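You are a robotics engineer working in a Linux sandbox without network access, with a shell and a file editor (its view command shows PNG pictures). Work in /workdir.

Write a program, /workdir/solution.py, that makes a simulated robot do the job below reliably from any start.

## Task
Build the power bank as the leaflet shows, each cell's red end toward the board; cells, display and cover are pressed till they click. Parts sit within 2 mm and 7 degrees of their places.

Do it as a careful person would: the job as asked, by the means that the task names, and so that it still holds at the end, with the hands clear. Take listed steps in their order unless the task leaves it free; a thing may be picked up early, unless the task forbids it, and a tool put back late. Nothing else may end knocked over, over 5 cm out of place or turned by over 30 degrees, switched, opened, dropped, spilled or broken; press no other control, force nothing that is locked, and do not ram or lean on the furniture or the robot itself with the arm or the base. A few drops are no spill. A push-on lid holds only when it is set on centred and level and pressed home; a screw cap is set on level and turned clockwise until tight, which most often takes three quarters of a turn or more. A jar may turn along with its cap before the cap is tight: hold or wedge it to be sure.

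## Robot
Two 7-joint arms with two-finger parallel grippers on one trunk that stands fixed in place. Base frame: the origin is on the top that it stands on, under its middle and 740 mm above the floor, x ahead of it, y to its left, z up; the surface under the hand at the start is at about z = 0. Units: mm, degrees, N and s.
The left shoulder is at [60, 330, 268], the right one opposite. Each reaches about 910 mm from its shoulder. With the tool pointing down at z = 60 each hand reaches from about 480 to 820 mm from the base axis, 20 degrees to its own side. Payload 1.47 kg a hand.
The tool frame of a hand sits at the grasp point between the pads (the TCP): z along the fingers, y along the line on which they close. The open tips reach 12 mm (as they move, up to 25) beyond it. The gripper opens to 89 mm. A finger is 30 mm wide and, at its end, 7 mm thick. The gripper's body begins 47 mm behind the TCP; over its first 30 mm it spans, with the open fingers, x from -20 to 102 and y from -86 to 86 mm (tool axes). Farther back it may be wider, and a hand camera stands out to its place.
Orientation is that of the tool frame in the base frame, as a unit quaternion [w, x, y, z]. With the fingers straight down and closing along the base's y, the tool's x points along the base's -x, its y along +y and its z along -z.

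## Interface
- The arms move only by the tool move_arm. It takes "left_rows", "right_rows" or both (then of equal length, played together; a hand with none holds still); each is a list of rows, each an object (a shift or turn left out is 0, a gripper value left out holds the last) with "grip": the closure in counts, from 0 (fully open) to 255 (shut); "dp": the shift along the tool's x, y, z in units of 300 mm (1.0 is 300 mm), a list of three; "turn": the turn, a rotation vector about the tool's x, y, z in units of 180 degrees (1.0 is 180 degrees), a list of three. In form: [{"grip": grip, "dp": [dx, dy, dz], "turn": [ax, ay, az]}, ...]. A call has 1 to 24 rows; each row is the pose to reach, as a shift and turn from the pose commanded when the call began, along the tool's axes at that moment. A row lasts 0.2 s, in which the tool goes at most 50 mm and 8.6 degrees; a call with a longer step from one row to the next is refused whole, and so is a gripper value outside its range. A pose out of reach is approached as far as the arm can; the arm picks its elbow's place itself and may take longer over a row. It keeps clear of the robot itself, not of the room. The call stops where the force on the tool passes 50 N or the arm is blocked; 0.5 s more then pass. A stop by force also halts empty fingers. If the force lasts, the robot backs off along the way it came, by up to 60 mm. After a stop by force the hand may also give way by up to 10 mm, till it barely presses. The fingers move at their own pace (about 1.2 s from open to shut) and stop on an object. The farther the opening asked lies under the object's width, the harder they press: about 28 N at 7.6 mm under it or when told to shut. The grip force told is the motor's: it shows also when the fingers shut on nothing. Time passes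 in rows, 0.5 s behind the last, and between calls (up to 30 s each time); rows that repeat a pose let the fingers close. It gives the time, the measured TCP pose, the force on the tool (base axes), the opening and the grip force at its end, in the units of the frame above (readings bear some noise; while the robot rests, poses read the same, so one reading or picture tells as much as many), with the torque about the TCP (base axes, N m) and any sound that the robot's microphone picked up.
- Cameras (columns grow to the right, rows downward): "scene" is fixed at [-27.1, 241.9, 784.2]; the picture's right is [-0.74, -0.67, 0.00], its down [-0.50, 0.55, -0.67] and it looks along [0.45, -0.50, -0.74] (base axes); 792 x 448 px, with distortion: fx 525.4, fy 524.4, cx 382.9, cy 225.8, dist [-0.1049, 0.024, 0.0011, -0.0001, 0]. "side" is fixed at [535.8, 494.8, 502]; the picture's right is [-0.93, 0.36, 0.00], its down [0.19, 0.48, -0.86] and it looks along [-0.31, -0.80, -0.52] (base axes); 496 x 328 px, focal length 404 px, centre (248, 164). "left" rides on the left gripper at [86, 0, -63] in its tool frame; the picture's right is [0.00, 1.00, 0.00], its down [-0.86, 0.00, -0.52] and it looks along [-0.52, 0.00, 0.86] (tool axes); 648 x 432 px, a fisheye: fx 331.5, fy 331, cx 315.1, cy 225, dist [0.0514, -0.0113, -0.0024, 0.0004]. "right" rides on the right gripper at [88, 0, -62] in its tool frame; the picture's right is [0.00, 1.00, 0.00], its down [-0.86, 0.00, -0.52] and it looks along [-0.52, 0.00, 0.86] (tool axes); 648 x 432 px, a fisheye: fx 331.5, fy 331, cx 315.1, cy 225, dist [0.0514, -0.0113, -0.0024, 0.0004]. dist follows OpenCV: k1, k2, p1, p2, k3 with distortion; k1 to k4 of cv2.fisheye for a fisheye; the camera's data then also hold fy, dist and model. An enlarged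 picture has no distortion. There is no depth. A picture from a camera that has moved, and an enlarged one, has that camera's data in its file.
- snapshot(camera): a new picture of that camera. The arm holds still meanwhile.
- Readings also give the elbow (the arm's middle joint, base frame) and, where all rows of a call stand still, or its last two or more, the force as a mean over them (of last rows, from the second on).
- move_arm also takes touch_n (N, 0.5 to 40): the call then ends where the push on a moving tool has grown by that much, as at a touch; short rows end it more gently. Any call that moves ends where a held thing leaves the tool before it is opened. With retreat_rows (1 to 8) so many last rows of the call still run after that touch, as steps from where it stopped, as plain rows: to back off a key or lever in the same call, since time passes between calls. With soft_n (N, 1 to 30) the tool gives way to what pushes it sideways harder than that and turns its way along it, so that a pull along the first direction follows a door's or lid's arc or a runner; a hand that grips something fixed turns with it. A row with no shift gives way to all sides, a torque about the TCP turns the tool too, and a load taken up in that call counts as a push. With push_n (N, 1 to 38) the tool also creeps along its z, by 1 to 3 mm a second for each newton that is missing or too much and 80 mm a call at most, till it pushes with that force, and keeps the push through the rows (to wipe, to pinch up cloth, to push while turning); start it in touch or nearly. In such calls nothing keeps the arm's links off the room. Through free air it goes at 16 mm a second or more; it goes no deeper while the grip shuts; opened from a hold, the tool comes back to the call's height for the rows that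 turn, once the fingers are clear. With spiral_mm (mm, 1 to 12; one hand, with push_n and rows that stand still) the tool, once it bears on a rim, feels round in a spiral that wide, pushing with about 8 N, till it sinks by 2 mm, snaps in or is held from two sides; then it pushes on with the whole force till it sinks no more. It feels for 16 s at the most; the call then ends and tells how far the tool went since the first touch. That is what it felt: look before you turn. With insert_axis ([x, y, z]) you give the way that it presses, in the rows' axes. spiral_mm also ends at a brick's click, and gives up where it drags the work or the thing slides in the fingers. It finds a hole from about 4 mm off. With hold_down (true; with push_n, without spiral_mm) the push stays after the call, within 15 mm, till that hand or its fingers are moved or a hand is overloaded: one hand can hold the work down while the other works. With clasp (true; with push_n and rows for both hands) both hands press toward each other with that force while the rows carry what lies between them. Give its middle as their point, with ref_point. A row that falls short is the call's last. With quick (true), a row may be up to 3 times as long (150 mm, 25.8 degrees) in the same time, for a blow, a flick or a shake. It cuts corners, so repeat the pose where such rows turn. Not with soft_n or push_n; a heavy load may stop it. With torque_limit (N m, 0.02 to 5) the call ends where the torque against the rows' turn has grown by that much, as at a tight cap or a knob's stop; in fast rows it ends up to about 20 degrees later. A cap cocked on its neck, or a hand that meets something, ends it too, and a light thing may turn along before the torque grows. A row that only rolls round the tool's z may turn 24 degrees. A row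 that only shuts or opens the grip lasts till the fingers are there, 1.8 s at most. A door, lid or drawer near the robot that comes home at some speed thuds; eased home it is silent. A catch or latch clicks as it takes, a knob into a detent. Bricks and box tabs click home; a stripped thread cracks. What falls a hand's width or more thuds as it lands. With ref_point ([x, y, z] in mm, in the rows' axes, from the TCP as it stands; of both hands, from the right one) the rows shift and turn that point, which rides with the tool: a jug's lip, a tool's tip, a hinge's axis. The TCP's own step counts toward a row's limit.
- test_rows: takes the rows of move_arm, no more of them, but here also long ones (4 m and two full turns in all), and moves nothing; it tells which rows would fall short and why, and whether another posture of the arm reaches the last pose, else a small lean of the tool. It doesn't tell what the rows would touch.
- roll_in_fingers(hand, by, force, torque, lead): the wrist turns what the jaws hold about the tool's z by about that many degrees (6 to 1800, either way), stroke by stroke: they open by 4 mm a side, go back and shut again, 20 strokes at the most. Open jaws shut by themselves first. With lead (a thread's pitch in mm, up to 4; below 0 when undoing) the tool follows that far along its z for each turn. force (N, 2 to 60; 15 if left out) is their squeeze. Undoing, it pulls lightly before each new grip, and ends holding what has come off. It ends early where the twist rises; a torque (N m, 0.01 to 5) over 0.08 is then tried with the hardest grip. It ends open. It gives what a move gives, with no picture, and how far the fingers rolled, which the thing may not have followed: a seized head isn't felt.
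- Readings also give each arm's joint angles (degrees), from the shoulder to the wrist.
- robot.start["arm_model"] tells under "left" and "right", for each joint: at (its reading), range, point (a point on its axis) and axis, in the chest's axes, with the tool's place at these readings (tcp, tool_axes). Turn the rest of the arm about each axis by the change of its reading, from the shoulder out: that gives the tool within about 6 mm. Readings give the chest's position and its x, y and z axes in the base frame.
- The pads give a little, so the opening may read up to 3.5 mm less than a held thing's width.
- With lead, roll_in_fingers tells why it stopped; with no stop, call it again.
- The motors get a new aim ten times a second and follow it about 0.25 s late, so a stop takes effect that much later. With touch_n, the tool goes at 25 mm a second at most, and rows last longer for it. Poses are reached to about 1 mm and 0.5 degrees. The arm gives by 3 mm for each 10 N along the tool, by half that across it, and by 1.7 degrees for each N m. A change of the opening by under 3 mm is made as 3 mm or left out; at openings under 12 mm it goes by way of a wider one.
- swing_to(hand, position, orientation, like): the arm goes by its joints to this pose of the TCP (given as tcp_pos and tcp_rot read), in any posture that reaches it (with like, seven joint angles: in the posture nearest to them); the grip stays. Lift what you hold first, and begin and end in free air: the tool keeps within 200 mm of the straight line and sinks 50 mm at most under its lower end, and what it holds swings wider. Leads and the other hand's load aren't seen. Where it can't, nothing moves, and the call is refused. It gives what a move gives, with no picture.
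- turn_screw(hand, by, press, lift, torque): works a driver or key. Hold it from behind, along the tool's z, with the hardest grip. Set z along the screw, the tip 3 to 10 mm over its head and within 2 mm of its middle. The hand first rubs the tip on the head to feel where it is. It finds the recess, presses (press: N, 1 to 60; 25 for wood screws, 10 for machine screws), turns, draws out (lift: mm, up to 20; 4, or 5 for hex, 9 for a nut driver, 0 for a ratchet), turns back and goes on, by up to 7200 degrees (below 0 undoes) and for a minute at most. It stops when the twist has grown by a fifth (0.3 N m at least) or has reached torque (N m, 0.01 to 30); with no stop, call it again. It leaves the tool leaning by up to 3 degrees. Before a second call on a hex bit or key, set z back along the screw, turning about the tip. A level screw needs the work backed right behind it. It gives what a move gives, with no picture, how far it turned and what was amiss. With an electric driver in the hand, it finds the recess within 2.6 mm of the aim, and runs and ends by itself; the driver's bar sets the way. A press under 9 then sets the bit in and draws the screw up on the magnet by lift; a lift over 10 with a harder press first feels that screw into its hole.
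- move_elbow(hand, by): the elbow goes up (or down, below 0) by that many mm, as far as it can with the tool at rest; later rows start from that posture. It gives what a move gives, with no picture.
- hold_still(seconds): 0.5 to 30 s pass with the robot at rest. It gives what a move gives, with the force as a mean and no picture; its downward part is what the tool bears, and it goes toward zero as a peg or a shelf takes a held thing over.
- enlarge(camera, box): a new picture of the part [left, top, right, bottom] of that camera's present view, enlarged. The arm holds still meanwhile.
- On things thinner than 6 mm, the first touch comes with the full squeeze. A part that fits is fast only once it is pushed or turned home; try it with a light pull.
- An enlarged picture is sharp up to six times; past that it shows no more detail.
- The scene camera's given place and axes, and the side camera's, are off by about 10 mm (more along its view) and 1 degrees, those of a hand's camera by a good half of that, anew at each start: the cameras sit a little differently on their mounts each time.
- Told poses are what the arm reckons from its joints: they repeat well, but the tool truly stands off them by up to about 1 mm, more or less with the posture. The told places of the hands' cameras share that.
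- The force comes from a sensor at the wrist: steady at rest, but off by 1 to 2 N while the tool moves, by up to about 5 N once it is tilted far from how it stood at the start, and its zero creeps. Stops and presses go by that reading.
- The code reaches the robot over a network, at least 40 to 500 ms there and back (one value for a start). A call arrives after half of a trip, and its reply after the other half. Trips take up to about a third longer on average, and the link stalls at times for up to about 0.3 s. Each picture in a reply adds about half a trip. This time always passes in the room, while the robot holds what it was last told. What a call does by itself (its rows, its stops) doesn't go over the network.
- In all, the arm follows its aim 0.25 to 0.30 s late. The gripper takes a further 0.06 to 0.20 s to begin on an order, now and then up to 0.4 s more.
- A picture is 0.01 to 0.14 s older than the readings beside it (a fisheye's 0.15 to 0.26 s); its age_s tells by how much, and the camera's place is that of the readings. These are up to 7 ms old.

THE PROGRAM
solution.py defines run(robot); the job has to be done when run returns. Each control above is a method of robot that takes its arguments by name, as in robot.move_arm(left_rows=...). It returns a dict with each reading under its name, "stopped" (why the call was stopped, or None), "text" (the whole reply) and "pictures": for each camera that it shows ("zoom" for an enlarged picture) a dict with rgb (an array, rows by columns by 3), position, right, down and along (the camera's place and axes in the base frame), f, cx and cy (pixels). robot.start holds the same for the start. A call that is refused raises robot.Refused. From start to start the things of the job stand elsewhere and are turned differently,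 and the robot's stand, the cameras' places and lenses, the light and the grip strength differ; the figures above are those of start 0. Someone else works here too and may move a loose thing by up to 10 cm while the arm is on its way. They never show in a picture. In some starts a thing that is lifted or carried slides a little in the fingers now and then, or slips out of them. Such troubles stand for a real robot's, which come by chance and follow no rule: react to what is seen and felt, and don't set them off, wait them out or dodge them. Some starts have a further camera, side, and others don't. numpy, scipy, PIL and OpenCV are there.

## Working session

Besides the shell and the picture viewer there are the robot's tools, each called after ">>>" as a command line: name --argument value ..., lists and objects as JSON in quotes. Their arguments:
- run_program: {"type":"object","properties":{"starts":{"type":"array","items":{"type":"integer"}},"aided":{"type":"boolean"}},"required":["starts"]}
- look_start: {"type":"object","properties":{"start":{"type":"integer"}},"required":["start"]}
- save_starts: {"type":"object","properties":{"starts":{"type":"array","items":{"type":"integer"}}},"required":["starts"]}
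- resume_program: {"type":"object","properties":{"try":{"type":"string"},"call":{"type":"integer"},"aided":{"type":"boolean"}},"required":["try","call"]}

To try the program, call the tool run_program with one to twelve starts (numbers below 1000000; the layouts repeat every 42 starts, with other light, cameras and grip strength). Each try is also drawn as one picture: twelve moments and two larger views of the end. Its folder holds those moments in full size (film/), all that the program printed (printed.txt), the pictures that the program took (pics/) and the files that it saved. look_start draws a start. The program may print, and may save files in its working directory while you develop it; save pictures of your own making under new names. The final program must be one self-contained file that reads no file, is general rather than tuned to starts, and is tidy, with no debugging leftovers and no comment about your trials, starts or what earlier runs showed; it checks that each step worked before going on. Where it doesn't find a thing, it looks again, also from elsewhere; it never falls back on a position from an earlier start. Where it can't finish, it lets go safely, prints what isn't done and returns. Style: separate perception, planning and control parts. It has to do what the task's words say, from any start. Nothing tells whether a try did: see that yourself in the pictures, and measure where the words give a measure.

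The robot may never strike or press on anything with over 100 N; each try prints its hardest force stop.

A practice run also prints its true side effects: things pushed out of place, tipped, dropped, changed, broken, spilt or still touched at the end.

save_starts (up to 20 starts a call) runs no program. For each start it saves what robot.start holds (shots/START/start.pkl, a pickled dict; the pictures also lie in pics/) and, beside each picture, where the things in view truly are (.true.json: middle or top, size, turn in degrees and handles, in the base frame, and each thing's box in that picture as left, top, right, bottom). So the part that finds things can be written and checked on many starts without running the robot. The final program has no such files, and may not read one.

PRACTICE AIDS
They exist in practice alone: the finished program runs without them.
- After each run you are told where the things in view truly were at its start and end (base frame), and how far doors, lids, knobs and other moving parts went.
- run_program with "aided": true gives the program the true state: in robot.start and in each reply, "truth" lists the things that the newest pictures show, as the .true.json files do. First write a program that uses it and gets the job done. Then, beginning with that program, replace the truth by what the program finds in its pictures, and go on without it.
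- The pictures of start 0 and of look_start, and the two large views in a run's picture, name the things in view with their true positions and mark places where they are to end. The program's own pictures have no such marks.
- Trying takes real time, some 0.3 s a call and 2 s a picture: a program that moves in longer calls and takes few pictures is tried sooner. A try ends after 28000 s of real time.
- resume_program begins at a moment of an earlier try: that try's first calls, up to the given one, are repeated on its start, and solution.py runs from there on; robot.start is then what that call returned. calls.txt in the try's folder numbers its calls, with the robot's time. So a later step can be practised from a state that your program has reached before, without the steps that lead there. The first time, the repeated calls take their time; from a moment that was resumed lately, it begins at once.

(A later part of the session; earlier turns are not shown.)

```bash
cd /workdir && cat src/a_head.py src/b_parts.py
```

```text
"""Build the power bank: board, display, four cells and cover go into the case.

The parts of this file, in order:
  geometry     rigid transforms
  parts        shapes of the things, each in its own frame
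  perception   finding things by colour, fitting their edges, calibrating a hand camera
  planning     arm kinematics, clearances, choice of grips and postures
  control      moves of one hand, with the checks that go with them
  task         the leaflet's steps, each one checked

Lengths are in mm, angles in degrees. A pose is a 4 x 4 matrix. A part's frame lies in the
middle of its underside (a cell's: in its middle); in the finished power bank all frames are
parallel, with x pointing away from the board's end.
"""
import itertools
from dataclasses import dataclass

import cv2
import numpy as np
from scipy import ndimage
from scipy.optimize import least_squares
from scipy.spatial.transform import Rotation


# ======================================================================== geometry

def rot(axis, degrees):
    return Rotation.from_euler(axis, degrees, degrees=True).as_matrix()


def rotvec(vector):
    return Rotation.from_rotvec(vector, degrees=True).as_matrix()


def turn_of(matrix):
    return Rotation.from_matrix(matrix).as_rotvec(degrees=True)


def pose(position=(0, 0, 0), rotation=np.eye(3)):
    result = np.eye(4)
    result[:3, :3], result[:3, 3] = rotation, position
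    return result


def flat_pose(x, y, z, yaw):
    return pose((x, y, z), rot('z', yaw))


def inverse(p):
    return pose(-p[:3, :3].T @ p[:3, 3], p[:3, :3].T)


def apply(p, points):
    return np.asarray(points, float) @ p[:3, :3].T + p[:3, 3]


def shifted(p, shift):
    return pose(p[:3, 3] + shift, p[:3, :3])


def raised(p, height):
    return shifted(p, (0, 0, height))


def nudged(p, step):
    """The pose moved by a shift and a turn, both along its own axes."""
    return p @ pose(step[:3], rotvec(step[3:6]))


def difference(a, b):
    """The shift and turn, along a's axes, that lead from a to b."""
    d = inverse(a) @ b
    return np.r_[d[:3, 3], turn_of(d[:3, :3])]


def distance(a, b):
    return float(np.linalg.norm(a[:3, 3] - b[:3, 3]))


def angle_between(a, b):
    return float(np.linalg.norm(difference(a, b)[3:]))


def near(a, b, limit):
    """Whether two poses differ by less than so many mm and so many degrees."""
    return distance(a, b) < limit and angle_between(a, b) < limit


def yaw_of(p):
    return float(np.degrees(np.arctan2(p[1, 0], p[0, 0])))


def tilt_of(p):
    return float(np.degrees(np.arccos(np.clip(p[2, 2], -1, 1))))


def wrap(degrees):
    return (degrees + 180) % 360 - 180


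def unit(v):
    v = np.asarray(v, float)
    return v / np.maximum(np.linalg.norm(v, axis=-1, keepdims=True), 1e-12)


def corners(low, high):
    return np.array(list(itertools.product(*zip(low, high))), float)


def box_distance(points, frame, low, high):
    """Signed distance of points from a box given in a frame."""
    local = apply(inverse(frame), points)
    out = np.maximum(np.asarray(low) - local, local - np.asarray(high))
    return np.linalg.norm(np.maximum(out, 0), axis=-1) + np.minimum(out.max(axis=-1), 0)


def segment_distance(points, a, b):
    a, b = np.asarray(a, float), np.asarray(b, float)
    share = np.clip((points - a) @ (b - a) / max((b - a) @ (b - a), 1e-9), 0, 1)
    return np.linalg.norm(points - a - share[..., None] * (b - a), axis=-1)


# ======================================================================== parts

BENCH = ((0, -500), (680, 180))    # corners of the area in which the parts may lie

# Mixes of red, green, blue and tealness that are higher on the inner side of an edge than on the outer side.
DARK = (-0.33, -0.34, -0.33, 0.0)
BLACK = (-0.33, -0.34, -0.33, -2.0)
WHITE = (0.0, 0.5, 0.5, 0.0)
PALE = (0.0, 0.0, 1.0, 0.0)
RED = (1.0, -1.0, 0.0, 0.0)
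WARM = (1.0, 0.0, 0.0, 0.0)
TEAL = (-1.0, 1.0, 0.0, 0.0)
MAGENTA = (0.5, -1.0, 0.5, 0.0)
RED_NOT_PURPLE = (0.7, 0.0, -0.7, 0.0)
GREEN = (-0.3, 0.7, -0.9, 0.0)
BLUE = (-1.0, 0.0, 1.0, 0.0)
ANY = (0.0, 0.0, 0.0, 0.0)    # for an edge whose outer side may be lighter or darker


@dataclass
class Edges:
    """Points on a thing's edges, with the way along, the way out and the colour inside."""
    points: np.ndarray
    along: np.ndarray
    out: np.ndarray
    colour: np.ndarray

    def __getitem__(self, keep):
        return Edges(self.points[keep], self.along[keep], self.out[keep], self.colour[keep])

    def __len__(self):
        return len(self.points)

    @staticmethod
    def join(pieces):
        return Edges(*(np.concatenate([getattr(piece, name) for piece in pieces])
                       for name in ('points', 'along', 'out', 'colour')))

    def moved(self, place):
        return Edges(apply(place, self.points), self.along @ place[:3, :3].T, self.out @ place[:3, :3].T, self.colour)

    def facing(self, eye):
        return np.sum((eye - self.points) * self.out, axis=1) > 0


def line(a, b, out, colour, gap=1.0, margin=0.5):
    a, b = np.asarray(a, float), np.asarray(b, float)
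    length = np.linalg.norm(b - a)
    count = max(2, int((length - 2 * margin) / gap + 1.437))
    share = np.linspace(margin, length - margin, count)[:, None] / length
    return Edges(a + share * (b - a), *(np.tile(np.asarray(v, float), (count, 1))
                                        for v in (unit(b - a), out, colour)))


def mirrored(lines):
    """Lines, each as (from, to, way out, colour), and their mirror images across y."""
    return Edges.join([line(*(np.multiply(v, (1, sign, 1)) for v in (a, b, out)), colour, 0.6, 0.3)
                       for a, b, out, colour in lines for sign in (1, -1)])


def rectangle(xs, ys, z, colour, gap=1.0, margin=0.5, sides='xXyY'):
    """Edges of a level rectangle; x and y name its low sides, X and Y its high ones."""
    (x0, x1), (y0, y1) = sorted(xs), sorted(ys)
    ends = {'x': ((x0, y0), (x0, y1), (-1, 0, 0)), 'X': ((x1, y0), (x1, y1), (1, 0, 0)),
            'y': ((x0, y0), (x1, y0), (0, -1, 0)), 'Y': ((x0, y1), (x1, y1), (0, 1, 0))}
    return Edges.join([line((*ends[s][0], z), (*ends[s][1], z), ends[s][2], colour, gap, margin)
                       for s in sides])


def silhouette(xs, ys, zs, colour, eye, gap=1.0, margin=0.5, sides='xXyY'):
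    """Outline of an upright box: the top of the walls turned away, the foot of the others."""
    foot, top = (rectangle(xs, ys, z, colour, gap, margin, sides) for z in zs)
    return Edges.join([foot[foot.facing(eye)], top[~top.facing(eye)]])


def ring(x, radius, angles, axial, radial, colour):
    """An arc round the x axis whose way out is axial or radial."""
    c, s, ones = np.cos(angles), np.sin(angles), np.ones(len(angles))
    return Edges(np.c_[x * ones, radius * c, radius * s], np.c_[0 * c, -s, c],
                 np.c_[axial * ones, radial * c, radial * s], np.tile(colour, (len(angles), 1)))


def patch(tint, xs, ys, z, counts=(3, 3)):
    """A level grid of points that show one tint ('!' before it: any other)."""
    return tint, np.array([(x, y, z) for x in np.linspace(*xs, counts[0]) for y in np.linspace(*ys, counts[1])])


@dataclass
class Hold:
    """A way to take a part: across its y (turn 0) or its x (turn 90), the finger tips down to a level.

    The hand may be offset along the part, rolled and skewed against it, and pitched by up to so much."""
    turn: float
    width: float
    levels: tuple
    offsets: tuple
    rolls: tuple = (0,)
    skews: tuple = (0,)
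    pitch: float = 30
    cost: float = 0.0


class Shape:
    """A kind of thing: its box, its edges as seen from an eye, and the walls that hide them."""
    name, low, high, walls, holds = '', (0, 0, 0), (0, 0, 0), (), ()
    patches = ()    # how it looks from afar; the first patch is the one that is sought first
    level = 1.5     # about how high its frame is when it lies on the bench
    spread = (6, 6, 4, 1.5, 1.5, 10)    # how far off a guess of its pose may be, along and about each axis
    settled = (6, 6, 4, 0.01, 0.01, 10)    # the same if it lies flat
    tolerance = 0.25    # how far an edge in a picture may be from its place
    twin = None     # a pose, in its own frame, in which it looks much the same
    yaws = (-180, 180)
    rolls = (0,)    # turns about its x that make no difference to it
    proud = 0.0     # how far over its seat it rests before the click
    drop = 1.5      # how far over that it may be let go
    presses = ()    # the forces with which it is pressed home, one after the other
    play = (1.6, 1.6, 3.0, 7, 7, 5)    # how far off its seat it may rest, along and about each axis

    def edges(self, eye):
        raise NotImplementedError

    def gap(self, points):
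        return box_distance(points, np.eye(4), self.low, self.high)

    def outline(self):
        return corners(self.low, self.high)

    def solids(self):
        """Boxes that hide what is behind the thing."""
        return [(self.low, self.high)]

    @property
    def middle(self):
        return (np.array(self.low) + self.high) / 2


class Case(Shape):
    name, low, high = 'case', (-88.8, -23.5, 0), (88.8, 23.5, 13)
    settled = (3, 3, 0.4, 0.2, 0.2, 3)
    RIM, DIVIDER, FLOOR = 9.8, 11.9, 2.0
    BAYS, LANES = (-20.8, 50.0), (-11.05, 11.05)
    BOARD_SEAT = pose((-71.55, 0, 7.0))
    COVER_SEAT = pose((0, 0, RIM))
    WALLS = ([((-89, 21.4, 0), (89, 23.3, 9.4)), ((-89, -23.3, 0), (89, -21.4, 9.4)), ((-86, -20, 0), (-84.5, 20, 9))]
             + [((x - 2.6, -20, 0), (x + 2.6, 20, 11.5)) for x in (-56.3, 14.6, 85.4)]
             + [((x + dx - 3.3, -1.8, 0), (x + dx + 3.3, 1.8, 11)) for x in BAYS for dx in (-23.9, 23.9)])
    holds = (Hold(0, 47, (2.5,), (0, 15, -15, 30, -30, 50, -50, 68, -68)),)
    patches = (patch('teal', (14, 15), (-12, 12), 9, (1, 3)), patch('vivid', (-50, 80), (-14, 14), 8, (8, 3)),
               patch('red', (-49, -43), (-11, 11), 7, (2, 2)), patch('red', (22, 28), (-11, 11), 7, (2, 2)),
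               patch('teal', (85, 86), (-14, 14), 8, (1, 4)), patch('!teal', (-80, 80), (-30, 30), 6, (8, 2)),
               patch('!teal', (-95, 95), (-15, 15), 6, (2, 3)))

    def __init__(self, content=()):
        """The content, each part's shape with its place, hides some edges; the cells bring their own."""
        self.cells = [(shape, place) for shape, place in content if isinstance(shape, Cell)]
        taken = [tuple(place[:2, 3]) for _, place in self.cells]
        self.marks = [piece for spot in itertools.product(self.BAYS, self.LANES) if spot not in taken
                      for piece in self._marks(*spot)]
        self.tolerance = 0.4 if self.cells else Shape.tolerance
        self.walls = self.WALLS + [(place[:3, 3] + low, place[:3, 3] + high)
                                   for shape, place in content for low, high in shape.solids()]

    def _marks(self, x, y):
        yield rectangle((x - 30, x - 17.95), (y - 7, y + 7), self.FLOOR, RED, 1.5, 1.5)
        yield rectangle((x + 20.8, x + 28.9), (y - 0.9, y + 0.9), self.FLOOR, WARM, 1.5, 0.6)
        x, y = x - 24.15, y + 0.8
        for sign, tip in ((-1, 'xy'), (1, 'XY')):
            yield rectangle((x + sign * 0.9, x + sign * 4.2), (y - 0.9, y + 0.9), self.FLOOR, WHITE, 1, 0.6,
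                            'yY' + tip[0])
            yield rectangle((x - 0.9, x + 0.9), (y + sign * 0.9, y + sign * 4.2), self.FLOOR, WHITE, 1, 0.6,
                            'xX' + tip[1])

    def edges(self, eye):
        outer = Edges.join([silhouette((-88.8, 88.8), (-23.5, 23.5), (1.0, self.RIM), TEAL, eye, gap, 7.5, sides)
                            for gap, sides in ((2, 'yY'), (0.8, 'xX'))])
        inner = rectangle((-86.9, 86.9), (-21.6, 21.6), self.RIM, DARK, 2, 6, 'xyY')
        pieces = [*self.marks, outer, inner[~inner.facing(eye)]]
        for shape, place in self.cells:
            cell = shape.edges(apply(inverse(place), eye)).moved(place)
            # Of a cell's long edges, only an outer and upper one stands out well.
            sharp = (cell.out[:, 1] * place[1, 3] > 0) & (cell.out[:, 2] > 0)
            pieces.append(cell[sharp | (np.abs(cell.along[:, 0]) < 0.9)])
        return Edges.join(pieces)

    def gap(self, points):
        solids = [((-88.8, -23.5, 0), (88.8, 23.5, self.RIM)), ((-88.8, -4, 0), (-86, 4, 13)),
                  ((9, -23.5, 0), (20, 23.5, 13)), ((82.8, -23.5, 0), (88.8, 23.5, 13)),
                  ((-58.4, -21, 0), (-53.7, 21, self.DIVIDER))]
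        return np.min([box_distance(points, np.eye(4), *solid) for solid in solids], axis=0)

    def solids(self):
        return self.walls

    @classmethod
    def cell_seat(cls, bay, lane):
        return pose((cls.BAYS[bay], cls.LANES[lane], cls.FLOOR + Cell.RADIUS))


class Board(Shape):
    name, low, high = 'board', (-12.5, -18, 0), (12.5, 18, 7)
    DISPLAY_SEAT = pose((4.8, 0, 4.9))
    holds, drop, level = (Hold(0, 36, (2.6,), (-4, 0)),), 4.0, 7.0
    twin, play = flat_pose(-15.7, 0, 0, 180), (1.5, 1.5, 2.4, 5, 5, 5)
    patches = (patch('light', (-9.5, -6), (7, 14), 7, (2, 3)), patch('light', (-9.5, -6), (-14, -7), 7, (2, 3)),
               patch('dark', (1, 10), (-15, 15), 6, (3, 5)), patch('!light', (-9, -6), (0, 0), 5, (3, 1)),
               patch('!light', (-17, -17), (-14, 14), 3, (1, 5)), patch('!light', (-8, -8), (-22, 22), 3, (1, 2)),
               patch('!dark', (18, 18), (-14, 14), 0, (1, 4)))

    def edges(self, eye):
        """The two USB shells, the black blocks and frame behind them, and the foot of the green board."""
        lines = [((-11.5, 3.26, 6.8), (-4, 3.26, 6.8), (0, -1, 0), WARM)]
        outer = mirrored([((-11.5, 17.6, 6.8), (-4, 17.6, 6.8), (0, 1, 0), WARM),
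                          ((-1, 17.8, 6.8), (11.5, 17.8, 6.8), (0, 1, 0), BLACK)])
        if eye[0] < 0:
            lines += [((-3.45, 4, 6.8), (-3.45, 17, 6.8), (1, 0, 0), WARM),
                      ((11.9, 14.8, 6.65), (11.9, 17.4, 6.65), (1, 0, 0), BLACK),
                      ((11.9, 0, 6.7), (11.9, 13, 6.7), (1, 0, 0), BLACK),
                      ((-12.5, 0, 0), (-12.5, 17.5, 0), (-1, 0, 0), GREEN)]
        else:
            lines += [((-3.45, 4, 7.3), (-3.45, 17, 7.3), (1, 0, 0), WARM),
                      ((-12.2, 4, 7.15), (-12.2, 17, 7.15), (-1, 0, 0), WARM),
                      ((12.3, 0, 0), (12.3, 17.5, 0), (1, 0, 0), GREEN)]
        if eye[0] < -12.5 - 0.3 * eye[2]:
            lines += [((-12.5, 5.5, 4.1), (-12.5, 15.7, 4.1), (0, 0, -1), BLUE),
                      ((-12.5, 16.7, 2.2), (-12.5, 16.7, 6), (0, 1, 0), DARK)]
        return Edges.join([mirrored(lines), outer[~outer.facing(eye)]])


class Display(Shape):
    name, low, high = 'display', (-6, -12, 0), (6, 12, 8)
    holds, proud, level = (Hold(0, 24, (3.0,), (0,)), Hold(90, 12, (3.0,), (0,), cost=10)), 1.2, 7.0
    drop, presses = 3.0, (14, 22, 30)
    patches = (patch('red', (-2.5, 2.5), (9, 9), 8, (3, 1)), patch('dark', (-2.5, 2.5), (-8, 3), 8, (2, 4)),
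               patch('!red', (-4, 4), (15, 18), 6, (3, 2)), patch('!red', (-9, 9), (6, 12), 6, (2, 2)),
               patch('!dark', (-7, 7), (-9, 5), 6, (2, 4)), patch('!dark', (-3, 3), (-13, -13), 6, (3, 1)))

    def edges(self, eye):
        return Edges.join([rectangle((-5, 5), (6.9, 10.95), 7.95, RED, 0.5),
                           rectangle((-4.92, 4.92), (-10.9, 6.95), 7.95, DARK, 0.6, 0.5, 'xXy'),
                           silhouette((-6.03, 6.03), (-12, 12), (0.6, 7.65), ANY, eye, 0.8, 0.8)])


class Cell(Shape):
    name, low, high = 'cell', (-32.5, -9.2, -9.2), (32.5, 9.2, 9.2)
    RADIUS = 9.2
    holds = (Hold(0, 18.4, (-4.5, -3.0), (0, 8, -8, 16, -16, 23, -23), (0, 8, -8, 15, -15), pitch=50),
             Hold(90, 65, (-4.5,), (0, 5, -5, 9, -9, 12, -12, 14, -14), skews=(0, 12, -12), pitch=50, cost=18),
             Hold(0, 18.4, (-4.5,), (0, 12, -12, 22, -22), skews=(15, -15, 30, -30, 42, -42), pitch=50))
    rolls, proud, drop, level = (0, 8, -8, 15, -15), 7.3, 7.0, 10.5
    spread, play, presses = (6, 6, 4, 0.01, 4, 10), (3.5, 3.5, 3.6, 180, 7, 6), (15, 23, 32)
    patches = (patch('red', (-29, -25), (-4, 4), 5, (2, 3)), patch('purple', (-17, 0), (-5, 5), 4),
               patch('purple', (8, 27), (-5, 5), 4), patch('!purple', (-12, 28), (-14, 14), 0, (5, 2)))

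    def gap(self, points):
        return np.maximum(np.abs(points[..., 0]) - 32.5, np.hypot(points[..., 1], points[..., 2]) - self.RADIUS)

    def solids(self):
        return [((-31.4, -y, -z), (31.4, y, z)) for y, z in ((8.55, 2.5), (6.3, 6.3), (2.5, 8.55))]

    def edges(self, eye):
        bearing = np.arctan2(eye[2], eye[1])
        half = np.arccos(min(1.0, self.RADIUS / max(np.hypot(eye[1], eye[2]), 1e-6)))
        arc = bearing + np.radians(np.linspace(-65, 65, 25))
        pieces = [ring(-22.0, 9.1, arc, 1, 0, RED_NOT_PURPLE)]
        for sign, rim, pole, colour in ((-1, (-31.6, 8.85), (-32.05, 4.5), RED), (1, (32.2, 8.55), (32.5, 6.45), MAGENTA)):
            out = np.array([0, np.cos(bearing + sign * half), np.sin(bearing + sign * half)])
            pieces.append(line(9.05 * out + (-27, 0, 0), 9.05 * out + (31, 0, 0), out, MAGENTA, 1.2))
            if sign * eye[0] > 34:
                pieces.append(ring(*rim, arc + np.pi, 0, 1, MAGENTA))
            else:
                pieces.append(ring(*rim, arc, sign, 0, MAGENTA))
            if sign * eye[0] > 32 + 0.5 * np.hypot(eye[1], eye[2]):
                pieces.append(ring(*pole, np.radians(np.arange(0, 360, 10)), 0, -1, colour))
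        return Edges.join(pieces)


class Cover(Shape):
    name, low, high = 'cover', (-88.8, -23.5, 0), (88.8, 23.5, 13)
    holds, proud = (Hold(0, 47, (3.5, 4.5), (0, 15, -15, 30, -30, 50, -50, 68, -68), (0, 5, -5)),), 1.3
    play, presses = (1.8, 1.8, 3.0, 4, 2, 1.5), (24, 32, 40)
    patches = (patch('dark', (-70, -64), (-4, 4), 13, (2, 2)), patch('dark', (-73.5, -60), (-11.5, 11.5), 13, (3, 4)),
               patch('light', (-82, -52), (-13, 13), 13, (2, 4)), patch('light', (-74, -60), (-19, 19), 13, (3, 2)),
               patch('light', (-45, 80), (-16, 16), 13, (8, 3)))

    def edges(self, eye):
        return Edges.join([rectangle((-76.85, -56.85), (-14.95, 14.95), 13, DARK, 0.7, 3)]
                          + [silhouette((-88.8, 88.8), (-23.45, 23.45), (-0.2, 11.65), PALE, eye, gap, 7.5, sides)
                             for gap, sides in ((2, 'yY'), (0.8, 'xX'))])


class Leaflet(Shape):
    """It leans on a stand; its x runs along its foot, its y away from the reader."""
    name, low, high = 'leaflet', (-210, -96.5, 0), (210, 96.5, 265)
    FOOT, UP, OUT = np.array([0, -96.5, 0]), unit((0, 193, 265)), unit((0, -265, 193))
    level, yaws = 0.0, (-112, -68)

    def __init__(self):
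        drawn = (patch('purple', (-166, -138), (60, 76), 0), patch('teal', (-160, -128), (36, 44), 0),
                 patch('!vivid', (-165, -125), (90, 100), 0), patch('dark', (-89, -87), (72, 76), 0, (1, 2)),
                 patch('dark', (14, 17), (78, 82), 0, (1, 2)), patch('dark', (116, 118), (62, 68), 0, (1, 2)),
                 patch('teal', (-48, -8), (153, 178), 0), patch('teal', (68, 98), (150, 172), 0),
                 patch('purple', (150, 182), (191, 209), 0))
        self.patches = [(tint, self.FOOT + points[:, :2] @ np.array([(1, 0, 0), self.UP])) for tint, points in drawn]

    def gap(self, points):
        return np.maximum(super().gap(points), (points - self.FOOT) @ self.OUT)


@dataclass(eq=False)
class Thing:
    shape: Shape
    pose: np.ndarray

    def gap(self, points):
        return self.shape.gap(apply(inverse(self.pose), points))

    def outline(self):
        return apply(self.pose, self.shape.outline())

    @property
    def middle(self):
        return apply(self.pose, self.shape.middle)

    @property
    def top(self):
        return float(self.outline()[:, 2].max())


CASE, BOARD, DISPLAY, CELL, COVER, LEAFLET = Case(), Board(), Display(), Cell(), Cover(), Leaflet()

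# The leaflet's steps: each part with its seat in the case.
STEPS = ((BOARD, Case.BOARD_SEAT), (DISPLAY, Case.BOARD_SEAT @ Board.DISPLAY_SEAT),
         *((CELL, Case.cell_seat(bay, lane)) for bay in (0, 1) for lane in (0, 1)), (COVER, Case.COVER_SEAT))
```

```bash
cd /workdir && cat src/d_fit.py src/e_find.py
```

```text
# ======================================================================== perception

class Camera:
    """What is known about one camera: how far it truly sits off its told place."""

    def __init__(self):
        self.error = np.zeros(6)


class View:
    """One picture with its lens and the place it was taken from."""

    def __init__(self, picture, camera):
        self.rgb = np.asarray(picture['rgb'])
        self.camera = camera
        axes = np.stack([picture[name] for name in ('right', 'down', 'along')], axis=1)
        self.told = pose(picture['position'], Rotation.from_matrix(axes).as_matrix())
        self.focal = np.array([picture['f'], picture.get('fy', picture['f'])], float)
        self.centre = np.array([picture['cx'], picture['cy']], float)
        self.model, self.dist = picture.get('model'), picture.get('dist')
        self.size = np.array(self.rgb.shape[1::-1])
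        self.blockers = []
        self._smooth = {}

    @property
    def pose(self):
        return nudged(self.told, self.camera.error)

    def project(self, points, camera_pose=None):
        """Pixels of points; those behind the camera land far outside the picture."""
        local = apply(inverse(self.pose if camera_pose is None else camera_pose), points)
        radius = np.maximum(np.hypot(local[..., 0], local[..., 1]), 1e-9)
        theta = np.arctan2(radius, local[..., 2])
        if self.model == 'fisheye':
            bent = theta * (1 + sum(k * theta ** (2 * i + 2) for i, k in enumerate(self.dist)))
            bent = np.where(theta < 1.4, bent, 9.0)
        else:
            bent = np.tan(np.minimum(theta, 1.4))
            if self.model == 'radial':
                bent = np.where(bent < 1.2, bent * (1 + self.dist[0] * bent ** 2 + self.dist[1] * bent ** 4), 9.0)
        return local[..., :2] * (bent / radius)[..., None] * self.focal + self.centre

    def inside(self, pixels, margin=0):
        return np.all((pixels >= margin) & (pixels <= self.size - 1 - margin), axis=-1)

    def pixels_per_mm(self, point):
        return self.focal[0] / np.linalg.norm(np.asarray(point) - self.told[:3, 3])

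    def smooth(self, sigma):
        sigma = round(float(sigma), 1)
        if sigma not in self._smooth:
            self._smooth[sigma] = cv2.GaussianBlur(self.rgb.astype(np.float32), (0, 0), sigma)
        return self._smooth[sigma]

    def sample(self, pixels, sigma=0.6):
        """Red, green, blue and tealness at pixels."""
        flat = np.clip(pixels, -9, 3000).astype(np.float32).reshape(len(pixels), -1, 2)
        r, g, b = cv2.split(cv2.remap(self.smooth(sigma), flat[..., 0], flat[..., 1], cv2.INTER_LINEAR,
                                      borderMode=cv2.BORDER_REPLICATE))
        return np.stack([r, g, b, 100 * (g - r) / (g + r + 20)], axis=-1).reshape(*pixels.shape[:-1], 4)

    def hidden(self, points, boxes=()):
        """Which points lie behind the fingers or behind one of the (frame, low, high) boxes."""
        result = np.zeros(points.shape[:-1], bool)
        eye = self.pose[:3, 3]
        for frame, low, high in [*self.blockers, *boxes]:
            to_box = inverse(frame)
            start, way = apply(to_box, eye), (points - eye) @ to_box[:3, :3].T
            way = np.where(np.abs(way) < 1e-9, 1e-9, way)
            a, b = (np.asarray(low) - start) / way, (np.asarray(high) - start) / way
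            enter, leave = np.minimum(a, b).max(axis=-1), np.maximum(a, b).min(axis=-1)
            result |= (enter < leave) & (enter < 1) & (leave > 0)
        return result


def visible_edges(view, shape, place):
    """The edges of a shape that a view can show, their pixels and the outward normals there."""
    edges = shape.edges(apply(inverse(place), view.pose[:3, 3]))
    points = apply(place, edges.points)
    keep = view.inside(view.project(points), 5) & ~view.hidden(points, [(place, *b) for b in shape.walls])
    edges = edges[keep]
    pixels, ahead, outside = (view.project(apply(place, edges.points + step))
                              for step in (0, 0.2 * edges.along, 0.2 * edges.out))
    normals = unit(ahead - pixels)[:, ::-1] * (1, -1)
    normals *= np.sign(np.sum(normals * (outside - pixels), axis=1))[:, None]
    return edges, pixels, normals


@dataclass
class Matches:
    """Model points paired with the picture's edges; 'asked' counts the unpaired ones too."""
    view: View
    points: np.ndarray
    pixels: np.ndarray
    normals: np.ndarray
    weights: np.ndarray
    asked: int

    def gaps(self, place, camera_pose=None):
        seen = self.view.project(apply(place, self.points), camera_pose)
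        return np.sum((seen - self.pixels) * self.normals, axis=1)


def contrast(steps, colours):
    """How well steps of colour, from the outer side of edges to the inner side, suit their mixes."""
    return np.where(colours.any(axis=-1), np.sum(steps * colours, axis=-1),
                    0.5 * np.linalg.norm(steps[..., :3], axis=-1))


def match_edges(view, shape, place, reach):
    """Seek each visible edge across its length, up to 'reach' mm from where it is expected."""
    edges, pixels, normals = visible_edges(view, shape, place)
    if not len(edges):
        return Matches(view, edges.points, pixels, normals, np.zeros(0), 0)
    span = max(2.5, reach * view.pixels_per_mm(place[:3, 3]))
    offsets = np.arange(-np.ceil(span) - 3, np.ceil(span) + 3.1, 0.5)
    tangents = normals[:, ::-1] * (1, -1)
    grid = (pixels[:, None, None] + offsets[None, :, None, None] * normals[:, None, None]
            + np.array([-1.5, 0, 1.5])[None, None, :, None] * tangents[:, None, None])
    slopes = ndimage.gaussian_filter1d(view.sample(grid).mean(axis=2), 1.6, axis=1, order=1, mode='nearest')
    drop = contrast(-5 * slopes, edges.colour[:, None])
    peak = (drop >= np.roll(drop, 1, 1)) & (drop > np.roll(drop, -1, 1)) & (np.abs(offsets) <= span)
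    merit = np.where(peak, np.maximum(drop, 0) * np.exp(-(offsets / span) ** 2), 0)
    rows, best = np.arange(len(edges)), np.clip(merit.argmax(axis=1), 1, len(offsets) - 2)
    before, top, after = (drop[rows, best + k] for k in (-1, 0, 1))
    where = offsets[best] + 0.25 * (before - after) / np.minimum(before - 2 * top + after, -1e-6)
    found = (merit[rows, best] > 0) & (top > 5)
    return Matches(view, edges.points[found], (pixels + where[:, None] * normals)[found],
                   normals[found], np.sqrt(np.minimum(top[found] / 25, 1)), len(edges))


@dataclass
class Fit:
    """A fitted pose; 'quality' is the share of the visible edges that lie where they should."""
    pose: np.ndarray
    quality: float
    count: int

    def good(self, quality=0.6, count=40):
        return self.quality >= quality and self.count >= count


def search(view, shape, start, span, turn, step, axis):
    """The pose near 'start' with the best edges: turned about one of its axes, shifted along the others."""
    edges, _, normals = visible_edges(view, shape, start)
    if len(edges) < 12:
        return start
    every = slice(None, None, 1 + len(edges) // 160)
    edges, normals = edges[every], normals[every]
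    across = np.delete(np.eye(3), axis, axis=0)
    turn_step = np.degrees(step / np.abs(edges.points @ across.T).max())
    offsets, angles = (np.arange(-int(np.ceil(limit / size)), int(np.ceil(limit / size)) + 1) * size
                       for limit, size in ((span, step), (turn, turn_step)))
    shifts = np.array(list(itertools.product(offsets, offsets))) @ across
    width = max(1.0, 0.7 * step * view.pixels_per_mm(start[:3, 3]))
    best = (-np.inf, start)
    for angle in angles:
        rotation = rot('xyz'[axis], angle)
        pixels = view.project(apply(start, shifts[:, None] + edges.points @ rotation.T))
        inner, outer = (view.sample(pixels + side * width * normals, 0.6 * width) for side in (-1, 1))
        score = np.maximum(np.tanh(contrast(inner - outer, edges.colour) / 20), -0.3).mean(axis=1)
        score -= 0.03 * (np.sum(shifts ** 2, axis=1) / max(span, step) ** 2 + (angle / max(turn, turn_step)) ** 2)
        if score.max() > best[0]:
            best = (score.max(), start @ pose(shifts[score.argmax()], rotation))
    return best[1]


def edge_system(matches, place, reach, move):
    """Weighted gaps (mm) of matched edges and their slopes; move(step) gives part and camera pose."""
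    scale = matches.view.pixels_per_mm(place[:3, 3])
    gaps = matches.gaps(*move(np.zeros(6))) / scale
    slopes = np.stack([(matches.gaps(*move(1e-3 * e)) / scale - gaps) / 1e-3 for e in np.eye(6)], axis=1)
    weights = matches.weights / np.sqrt(1 + (gaps / max(0.3 * reach, 0.5 / scale)) ** 2)
    weights = weights * np.sqrt(30 / max(len(gaps), 30)) / max(0.06, 0.3 / scale)
    return gaps * weights, slopes * weights[:, None]


def refine(view, shape, start, spread, reaches=(1.6, 1.0, 0.6, 0.4)):
    """Fit a pose to the edges; 'spread' tells how far it may lie from 'start' along and about each axis."""
    place, stiffness = start, 1 / np.asarray(spread, float)
    for reach in reaches:
        matches = match_edges(view, shape, place, reach)
        if len(matches.points) < 10:
            return Fit(place, 0.0, matches.asked)
        for _ in range(3):
            gaps, slopes = edge_system(matches, place, reach, lambda step: (nudged(place, step), None))
            step = np.linalg.lstsq(np.vstack([slopes, np.diag(stiffness)]),
                                   -np.r_[gaps, stiffness * difference(start, place)], rcond=None)[0]
            place = nudged(place, step)
    matches = match_edges(view, shape, place, 1.6 * shape.tolerance)
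    tolerance = shape.tolerance * max(3.6, view.pixels_per_mm(place[:3, 3]))
    return Fit(place, np.sum(np.abs(matches.gaps(place)) < tolerance) / max(matches.asked, 1), matches.asked)


def locate(view, shape, guess, span, turn, spread, axis=2):
    """Search within 'span' mm and 'turn' degrees of a guess, then fit."""
    if view is None:
        return Fit(guess, 0.0, 0)
    start = guess
    if span > 5:
        start = search(view, shape, start, span, turn, 2.0, axis)
        span, turn = 2.0, min(turn, np.degrees(2.0 / max(shape.high[:2])))
    if span:
        start = search(view, shape, start, span, turn, 0.7, axis)
    return refine(view, shape, start, spread)


def plainest(view, shape, groups):
    """Try groups of searches, the plainest first, until one gives a good fit. A later fit must be clearly better."""
    best = Fit(groups[0][0][0], -1.0, 0)
    for group in groups:
        for trial in group:
            fit = locate(view, shape, *trial)
            if fit.quality > best.quality + 0.05 and fit.count > best.count / 2:
                best = fit
            if best.good(0.95):
                break
        if best.good(0.75):
            break
    return best


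def fit_lying(view, shape, guess, span, turn):
    """Fit a thing that lies flat and near the guess, or else tilted, farther off or turned round."""
    flat = guess if tilt_of(guess) < 3 else flat_pose(*guess[:3, 3], yaw_of(guess))
    starts = [(flat, guess, span, turn), (flat, guess, 12, 15)]
    if shape.twin is not None:
        starts.append((flat @ shape.twin, flat @ shape.twin, 8, 12))
    fit = plainest(view, shape, [[(settled, *reach, shape.settled), (free, *reach, shape.spread)]
                                 for settled, free, *reach in starts])
    sunk = -apply(fit.pose, shape.outline())[:, 2].min()
    if fit.good() and sunk > 1 and not isinstance(shape, Case):
        ray = fit.pose[:3, 3] - view.pose[:3, 3]
        fit.pose = shifted(fit.pose, ray * sunk / ray[2])
    return fit


def fit_held(view, shape, guess, axis):
    """Fit a part that has one of its axes across the fingers: it may have slid along them and turned about that."""
    spread = np.array((3, 1, 2, 1.5, 5, 1.5) if axis else (1, 3, 2, 5, 1.5, 1.5))
    spread[3] = min(spread[3], shape.spread[3])
    middle = pose(shape.middle)
    turned = [guess @ middle @ pose(rotation=rot('xy'[axis], angle)) @ inverse(middle) for angle in (12, -12, 25, -25)]
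    return plainest(view, shape, [[(guess, 0, 0, spread), (guess, 2, 3, spread, axis), (guess, 2, 1.5, spread)],
                                  [(start, 5, 7, spread, axis) for start in (guess, *turned)],
                                  [(guess, 10, 20, spread, axis)]])


def calibrate(camera, sightings):
    """Set a hand camera's error so that all (view, fitted pose) of one resting thing agree."""
    seen = [(view.told, inverse(view.pose) @ place) for view, place in sightings]

    def residuals(x):
        common = nudged(sightings[0][1], x[6:])
        gaps = [difference(common, nudged(told, x[:6]) @ relative) / (0.3, 0.3, 0.3, 0.15, 0.15, 0.08)
                for told, relative in seen]
        return np.r_[np.concatenate(gaps), x[:3] / 6, x[3:6] / 0.8]

    solution = least_squares(residuals, np.r_[camera.error, np.zeros(6)], loss='soft_l1', f_scale=1.5)
    camera.error = solution.x[:6]
    return nudged(sightings[0][1], solution.x[6:]), float(np.sqrt(np.mean(solution.fun[:-6] ** 2)))


def bench_colour(view):
    """The colour of the bench and the other pale things in a picture."""
    pixels = view.smooth(1.0)[::4, ::4].reshape(-1, 3)
    paleness = pixels.min(axis=1)
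    low, high = np.percentile(paleness, (70, 92))
    return np.maximum(np.median(pixels[(paleness >= low) & (paleness <= high)], axis=0), 1)


def tints(view):
    """Maps, from 0 to 1, of how surely each pixel shows each tint."""
    def ramp(value, low, high):
        return np.clip((value - low) / (high - low), 0, 1)

    def over(a, b):
        return (a - b) / (a + b + 0.1)

    r, g, b = np.moveaxis(view.smooth(0.5) / bench_colour(view), -1, 0)
    maps = {'red': ramp(over(r, np.maximum(g, b)), 0.06, 0.2),
            'purple': ramp(over(b, g), 0.08, 0.22) * ramp(over(r, g), -0.04, 0.04) * ramp(over(b, r), -0.05, 0.08),
            'teal': ramp(over(g, r), 0.06, 0.18) * ramp(over(b, g), 0.16, 0.1),
            'dark': ramp(np.maximum(np.maximum(r, g), b), 0.6, 0.38),
            'light': ramp(np.minimum(np.minimum(r, g), b), 0.45, 0.7)}
    maps['vivid'] = np.minimum(maps['red'] + maps['purple'] + maps['teal'], 1)
    return maps


class TintMap:
    """A view's tints laid out on a grid over the bench, as they would be at one height or another."""
    STEP = 2.0
    GRID = np.stack(np.mgrid[BENCH[0][0] - 100:BENCH[1][0] + 100:STEP, BENCH[0][1] - 100:BENCH[1][1] + 100:STEP], -1)

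    def __init__(self, view):
        self.view, self.maps, self.layers = view, tints(view), {}

    def layer(self, tint, height):
        """A tint over the grid; where the view doesn't reach, it is neither there nor missing."""
        height = 4 * round(height / 4)
        if height not in self.layers:
            points = np.dstack([self.GRID, np.full(self.GRID.shape[:2], height)])
            pixels = self.view.project(points)
            seen = self.view.inside(pixels)
            seen[seen] = ~self.view.hidden(points[seen])
            columns, rows = np.moveaxis(np.where(seen[..., None], pixels + 0.5, 0).astype(int), -1, 0)
            self.layers[height] = seen, {name: values[rows, columns] for name, values in self.maps.items()}
        seen, layers = self.layers[height]
        return np.where(seen, 1 - layers[tint[1:]] if tint[0] == '!' else layers[tint], 0.4)

    def propose(self, shape, allowed, count):
        """Rough poses at which the shape's patches show, the likeliest first, with their scores.

        allowed(points) tells which places are worth a thought."""
        anchor = shape.patches[0][1].mean(axis=0)
        patches = [(self.layer(tint, shape.level + points[:, 2].mean()), points - anchor)
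                   for tint, points in shape.patches]
        seeds = np.argwhere(patches[0][0] > 0.6)
        seeds = seeds[allowed(np.c_[self.GRID[tuple(seeds.T)], np.full(len(seeds), shape.level + anchor[2])])]
        reach = max(np.linalg.norm(points, axis=1).max() for _, points in patches)
        found = []
        for yaw in np.arange(*shape.yaws, min(10, np.degrees(1.7 * self.STEP / reach))):
            turn, cells, scores = rot('z', yaw), seeds, np.ones(len(seeds))
            for layer, points in patches:
                steps = np.round((points @ turn.T)[:, :2] / self.STEP).astype(int)
                shown = layer.take((cells @ (layer.shape[1], 1))[:, None] + steps @ (layer.shape[1], 1), mode='clip')
                scores = scores * (0.15 + 0.85 * shown.mean(axis=1))
                cells, scores = cells[scores > 0.2], scores[scores > 0.2]
            found.append(np.c_[self.GRID[tuple(cells.T)] - (turn @ anchor)[:2], np.full(len(cells), yaw), scores])
        found, result = np.concatenate(found), []
        while len(found) and len(result) < count:
            x, y, yaw, score = found[found[:, 3].argmax()]
            result.append((flat_pose(x, y, shape.level, yaw), score))
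            found = found[(np.linalg.norm(found[:, :2] - (x, y), axis=1) > max(12, 0.25 * reach))
                          | (np.abs(wrap(found[:, 2] - yaw)) > 45)]
        return result


class Ground:
    """Where the wide pictures have shown the bare bench, and where the dark mat."""

    def __init__(self):
        self.plain = np.zeros((2, *TintMap.GRID.shape[:2]), bool)

    def add(self, tint_map):
        self.plain |= [tint_map.layer('light', 0) > 0.7, tint_map.layer('dark', 0) > 0.45]

    def evenness(self, points):
        """The share of these points that lie on one of the two."""
        cells = np.round((points[:, :2] - TintMap.GRID[0, 0]) / TintMap.STEP).astype(int)
        return self.plain[:, cells[:, 0], cells[:, 1]].mean(axis=1).max() if len(points) else 1.0


def red_end_first(view, place):
    """Whether the end of a cell at its -x is the redder one."""
    ends = apply(place, [[(sign * x, y, 5) for x in (25, 27, 29) for y in (-3, 0, 3)] for sign in (-1, 1)])
    redness = view.sample(view.project(ends), 1.0) @ RED_NOT_PURPLE
    seen = view.inside(view.project(ends)) & ~view.hidden(ends)
    return all(np.median(values[shown]) * sign > 0 for values, shown, sign in zip(redness, seen, (1, -1)) if shown.any())
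```

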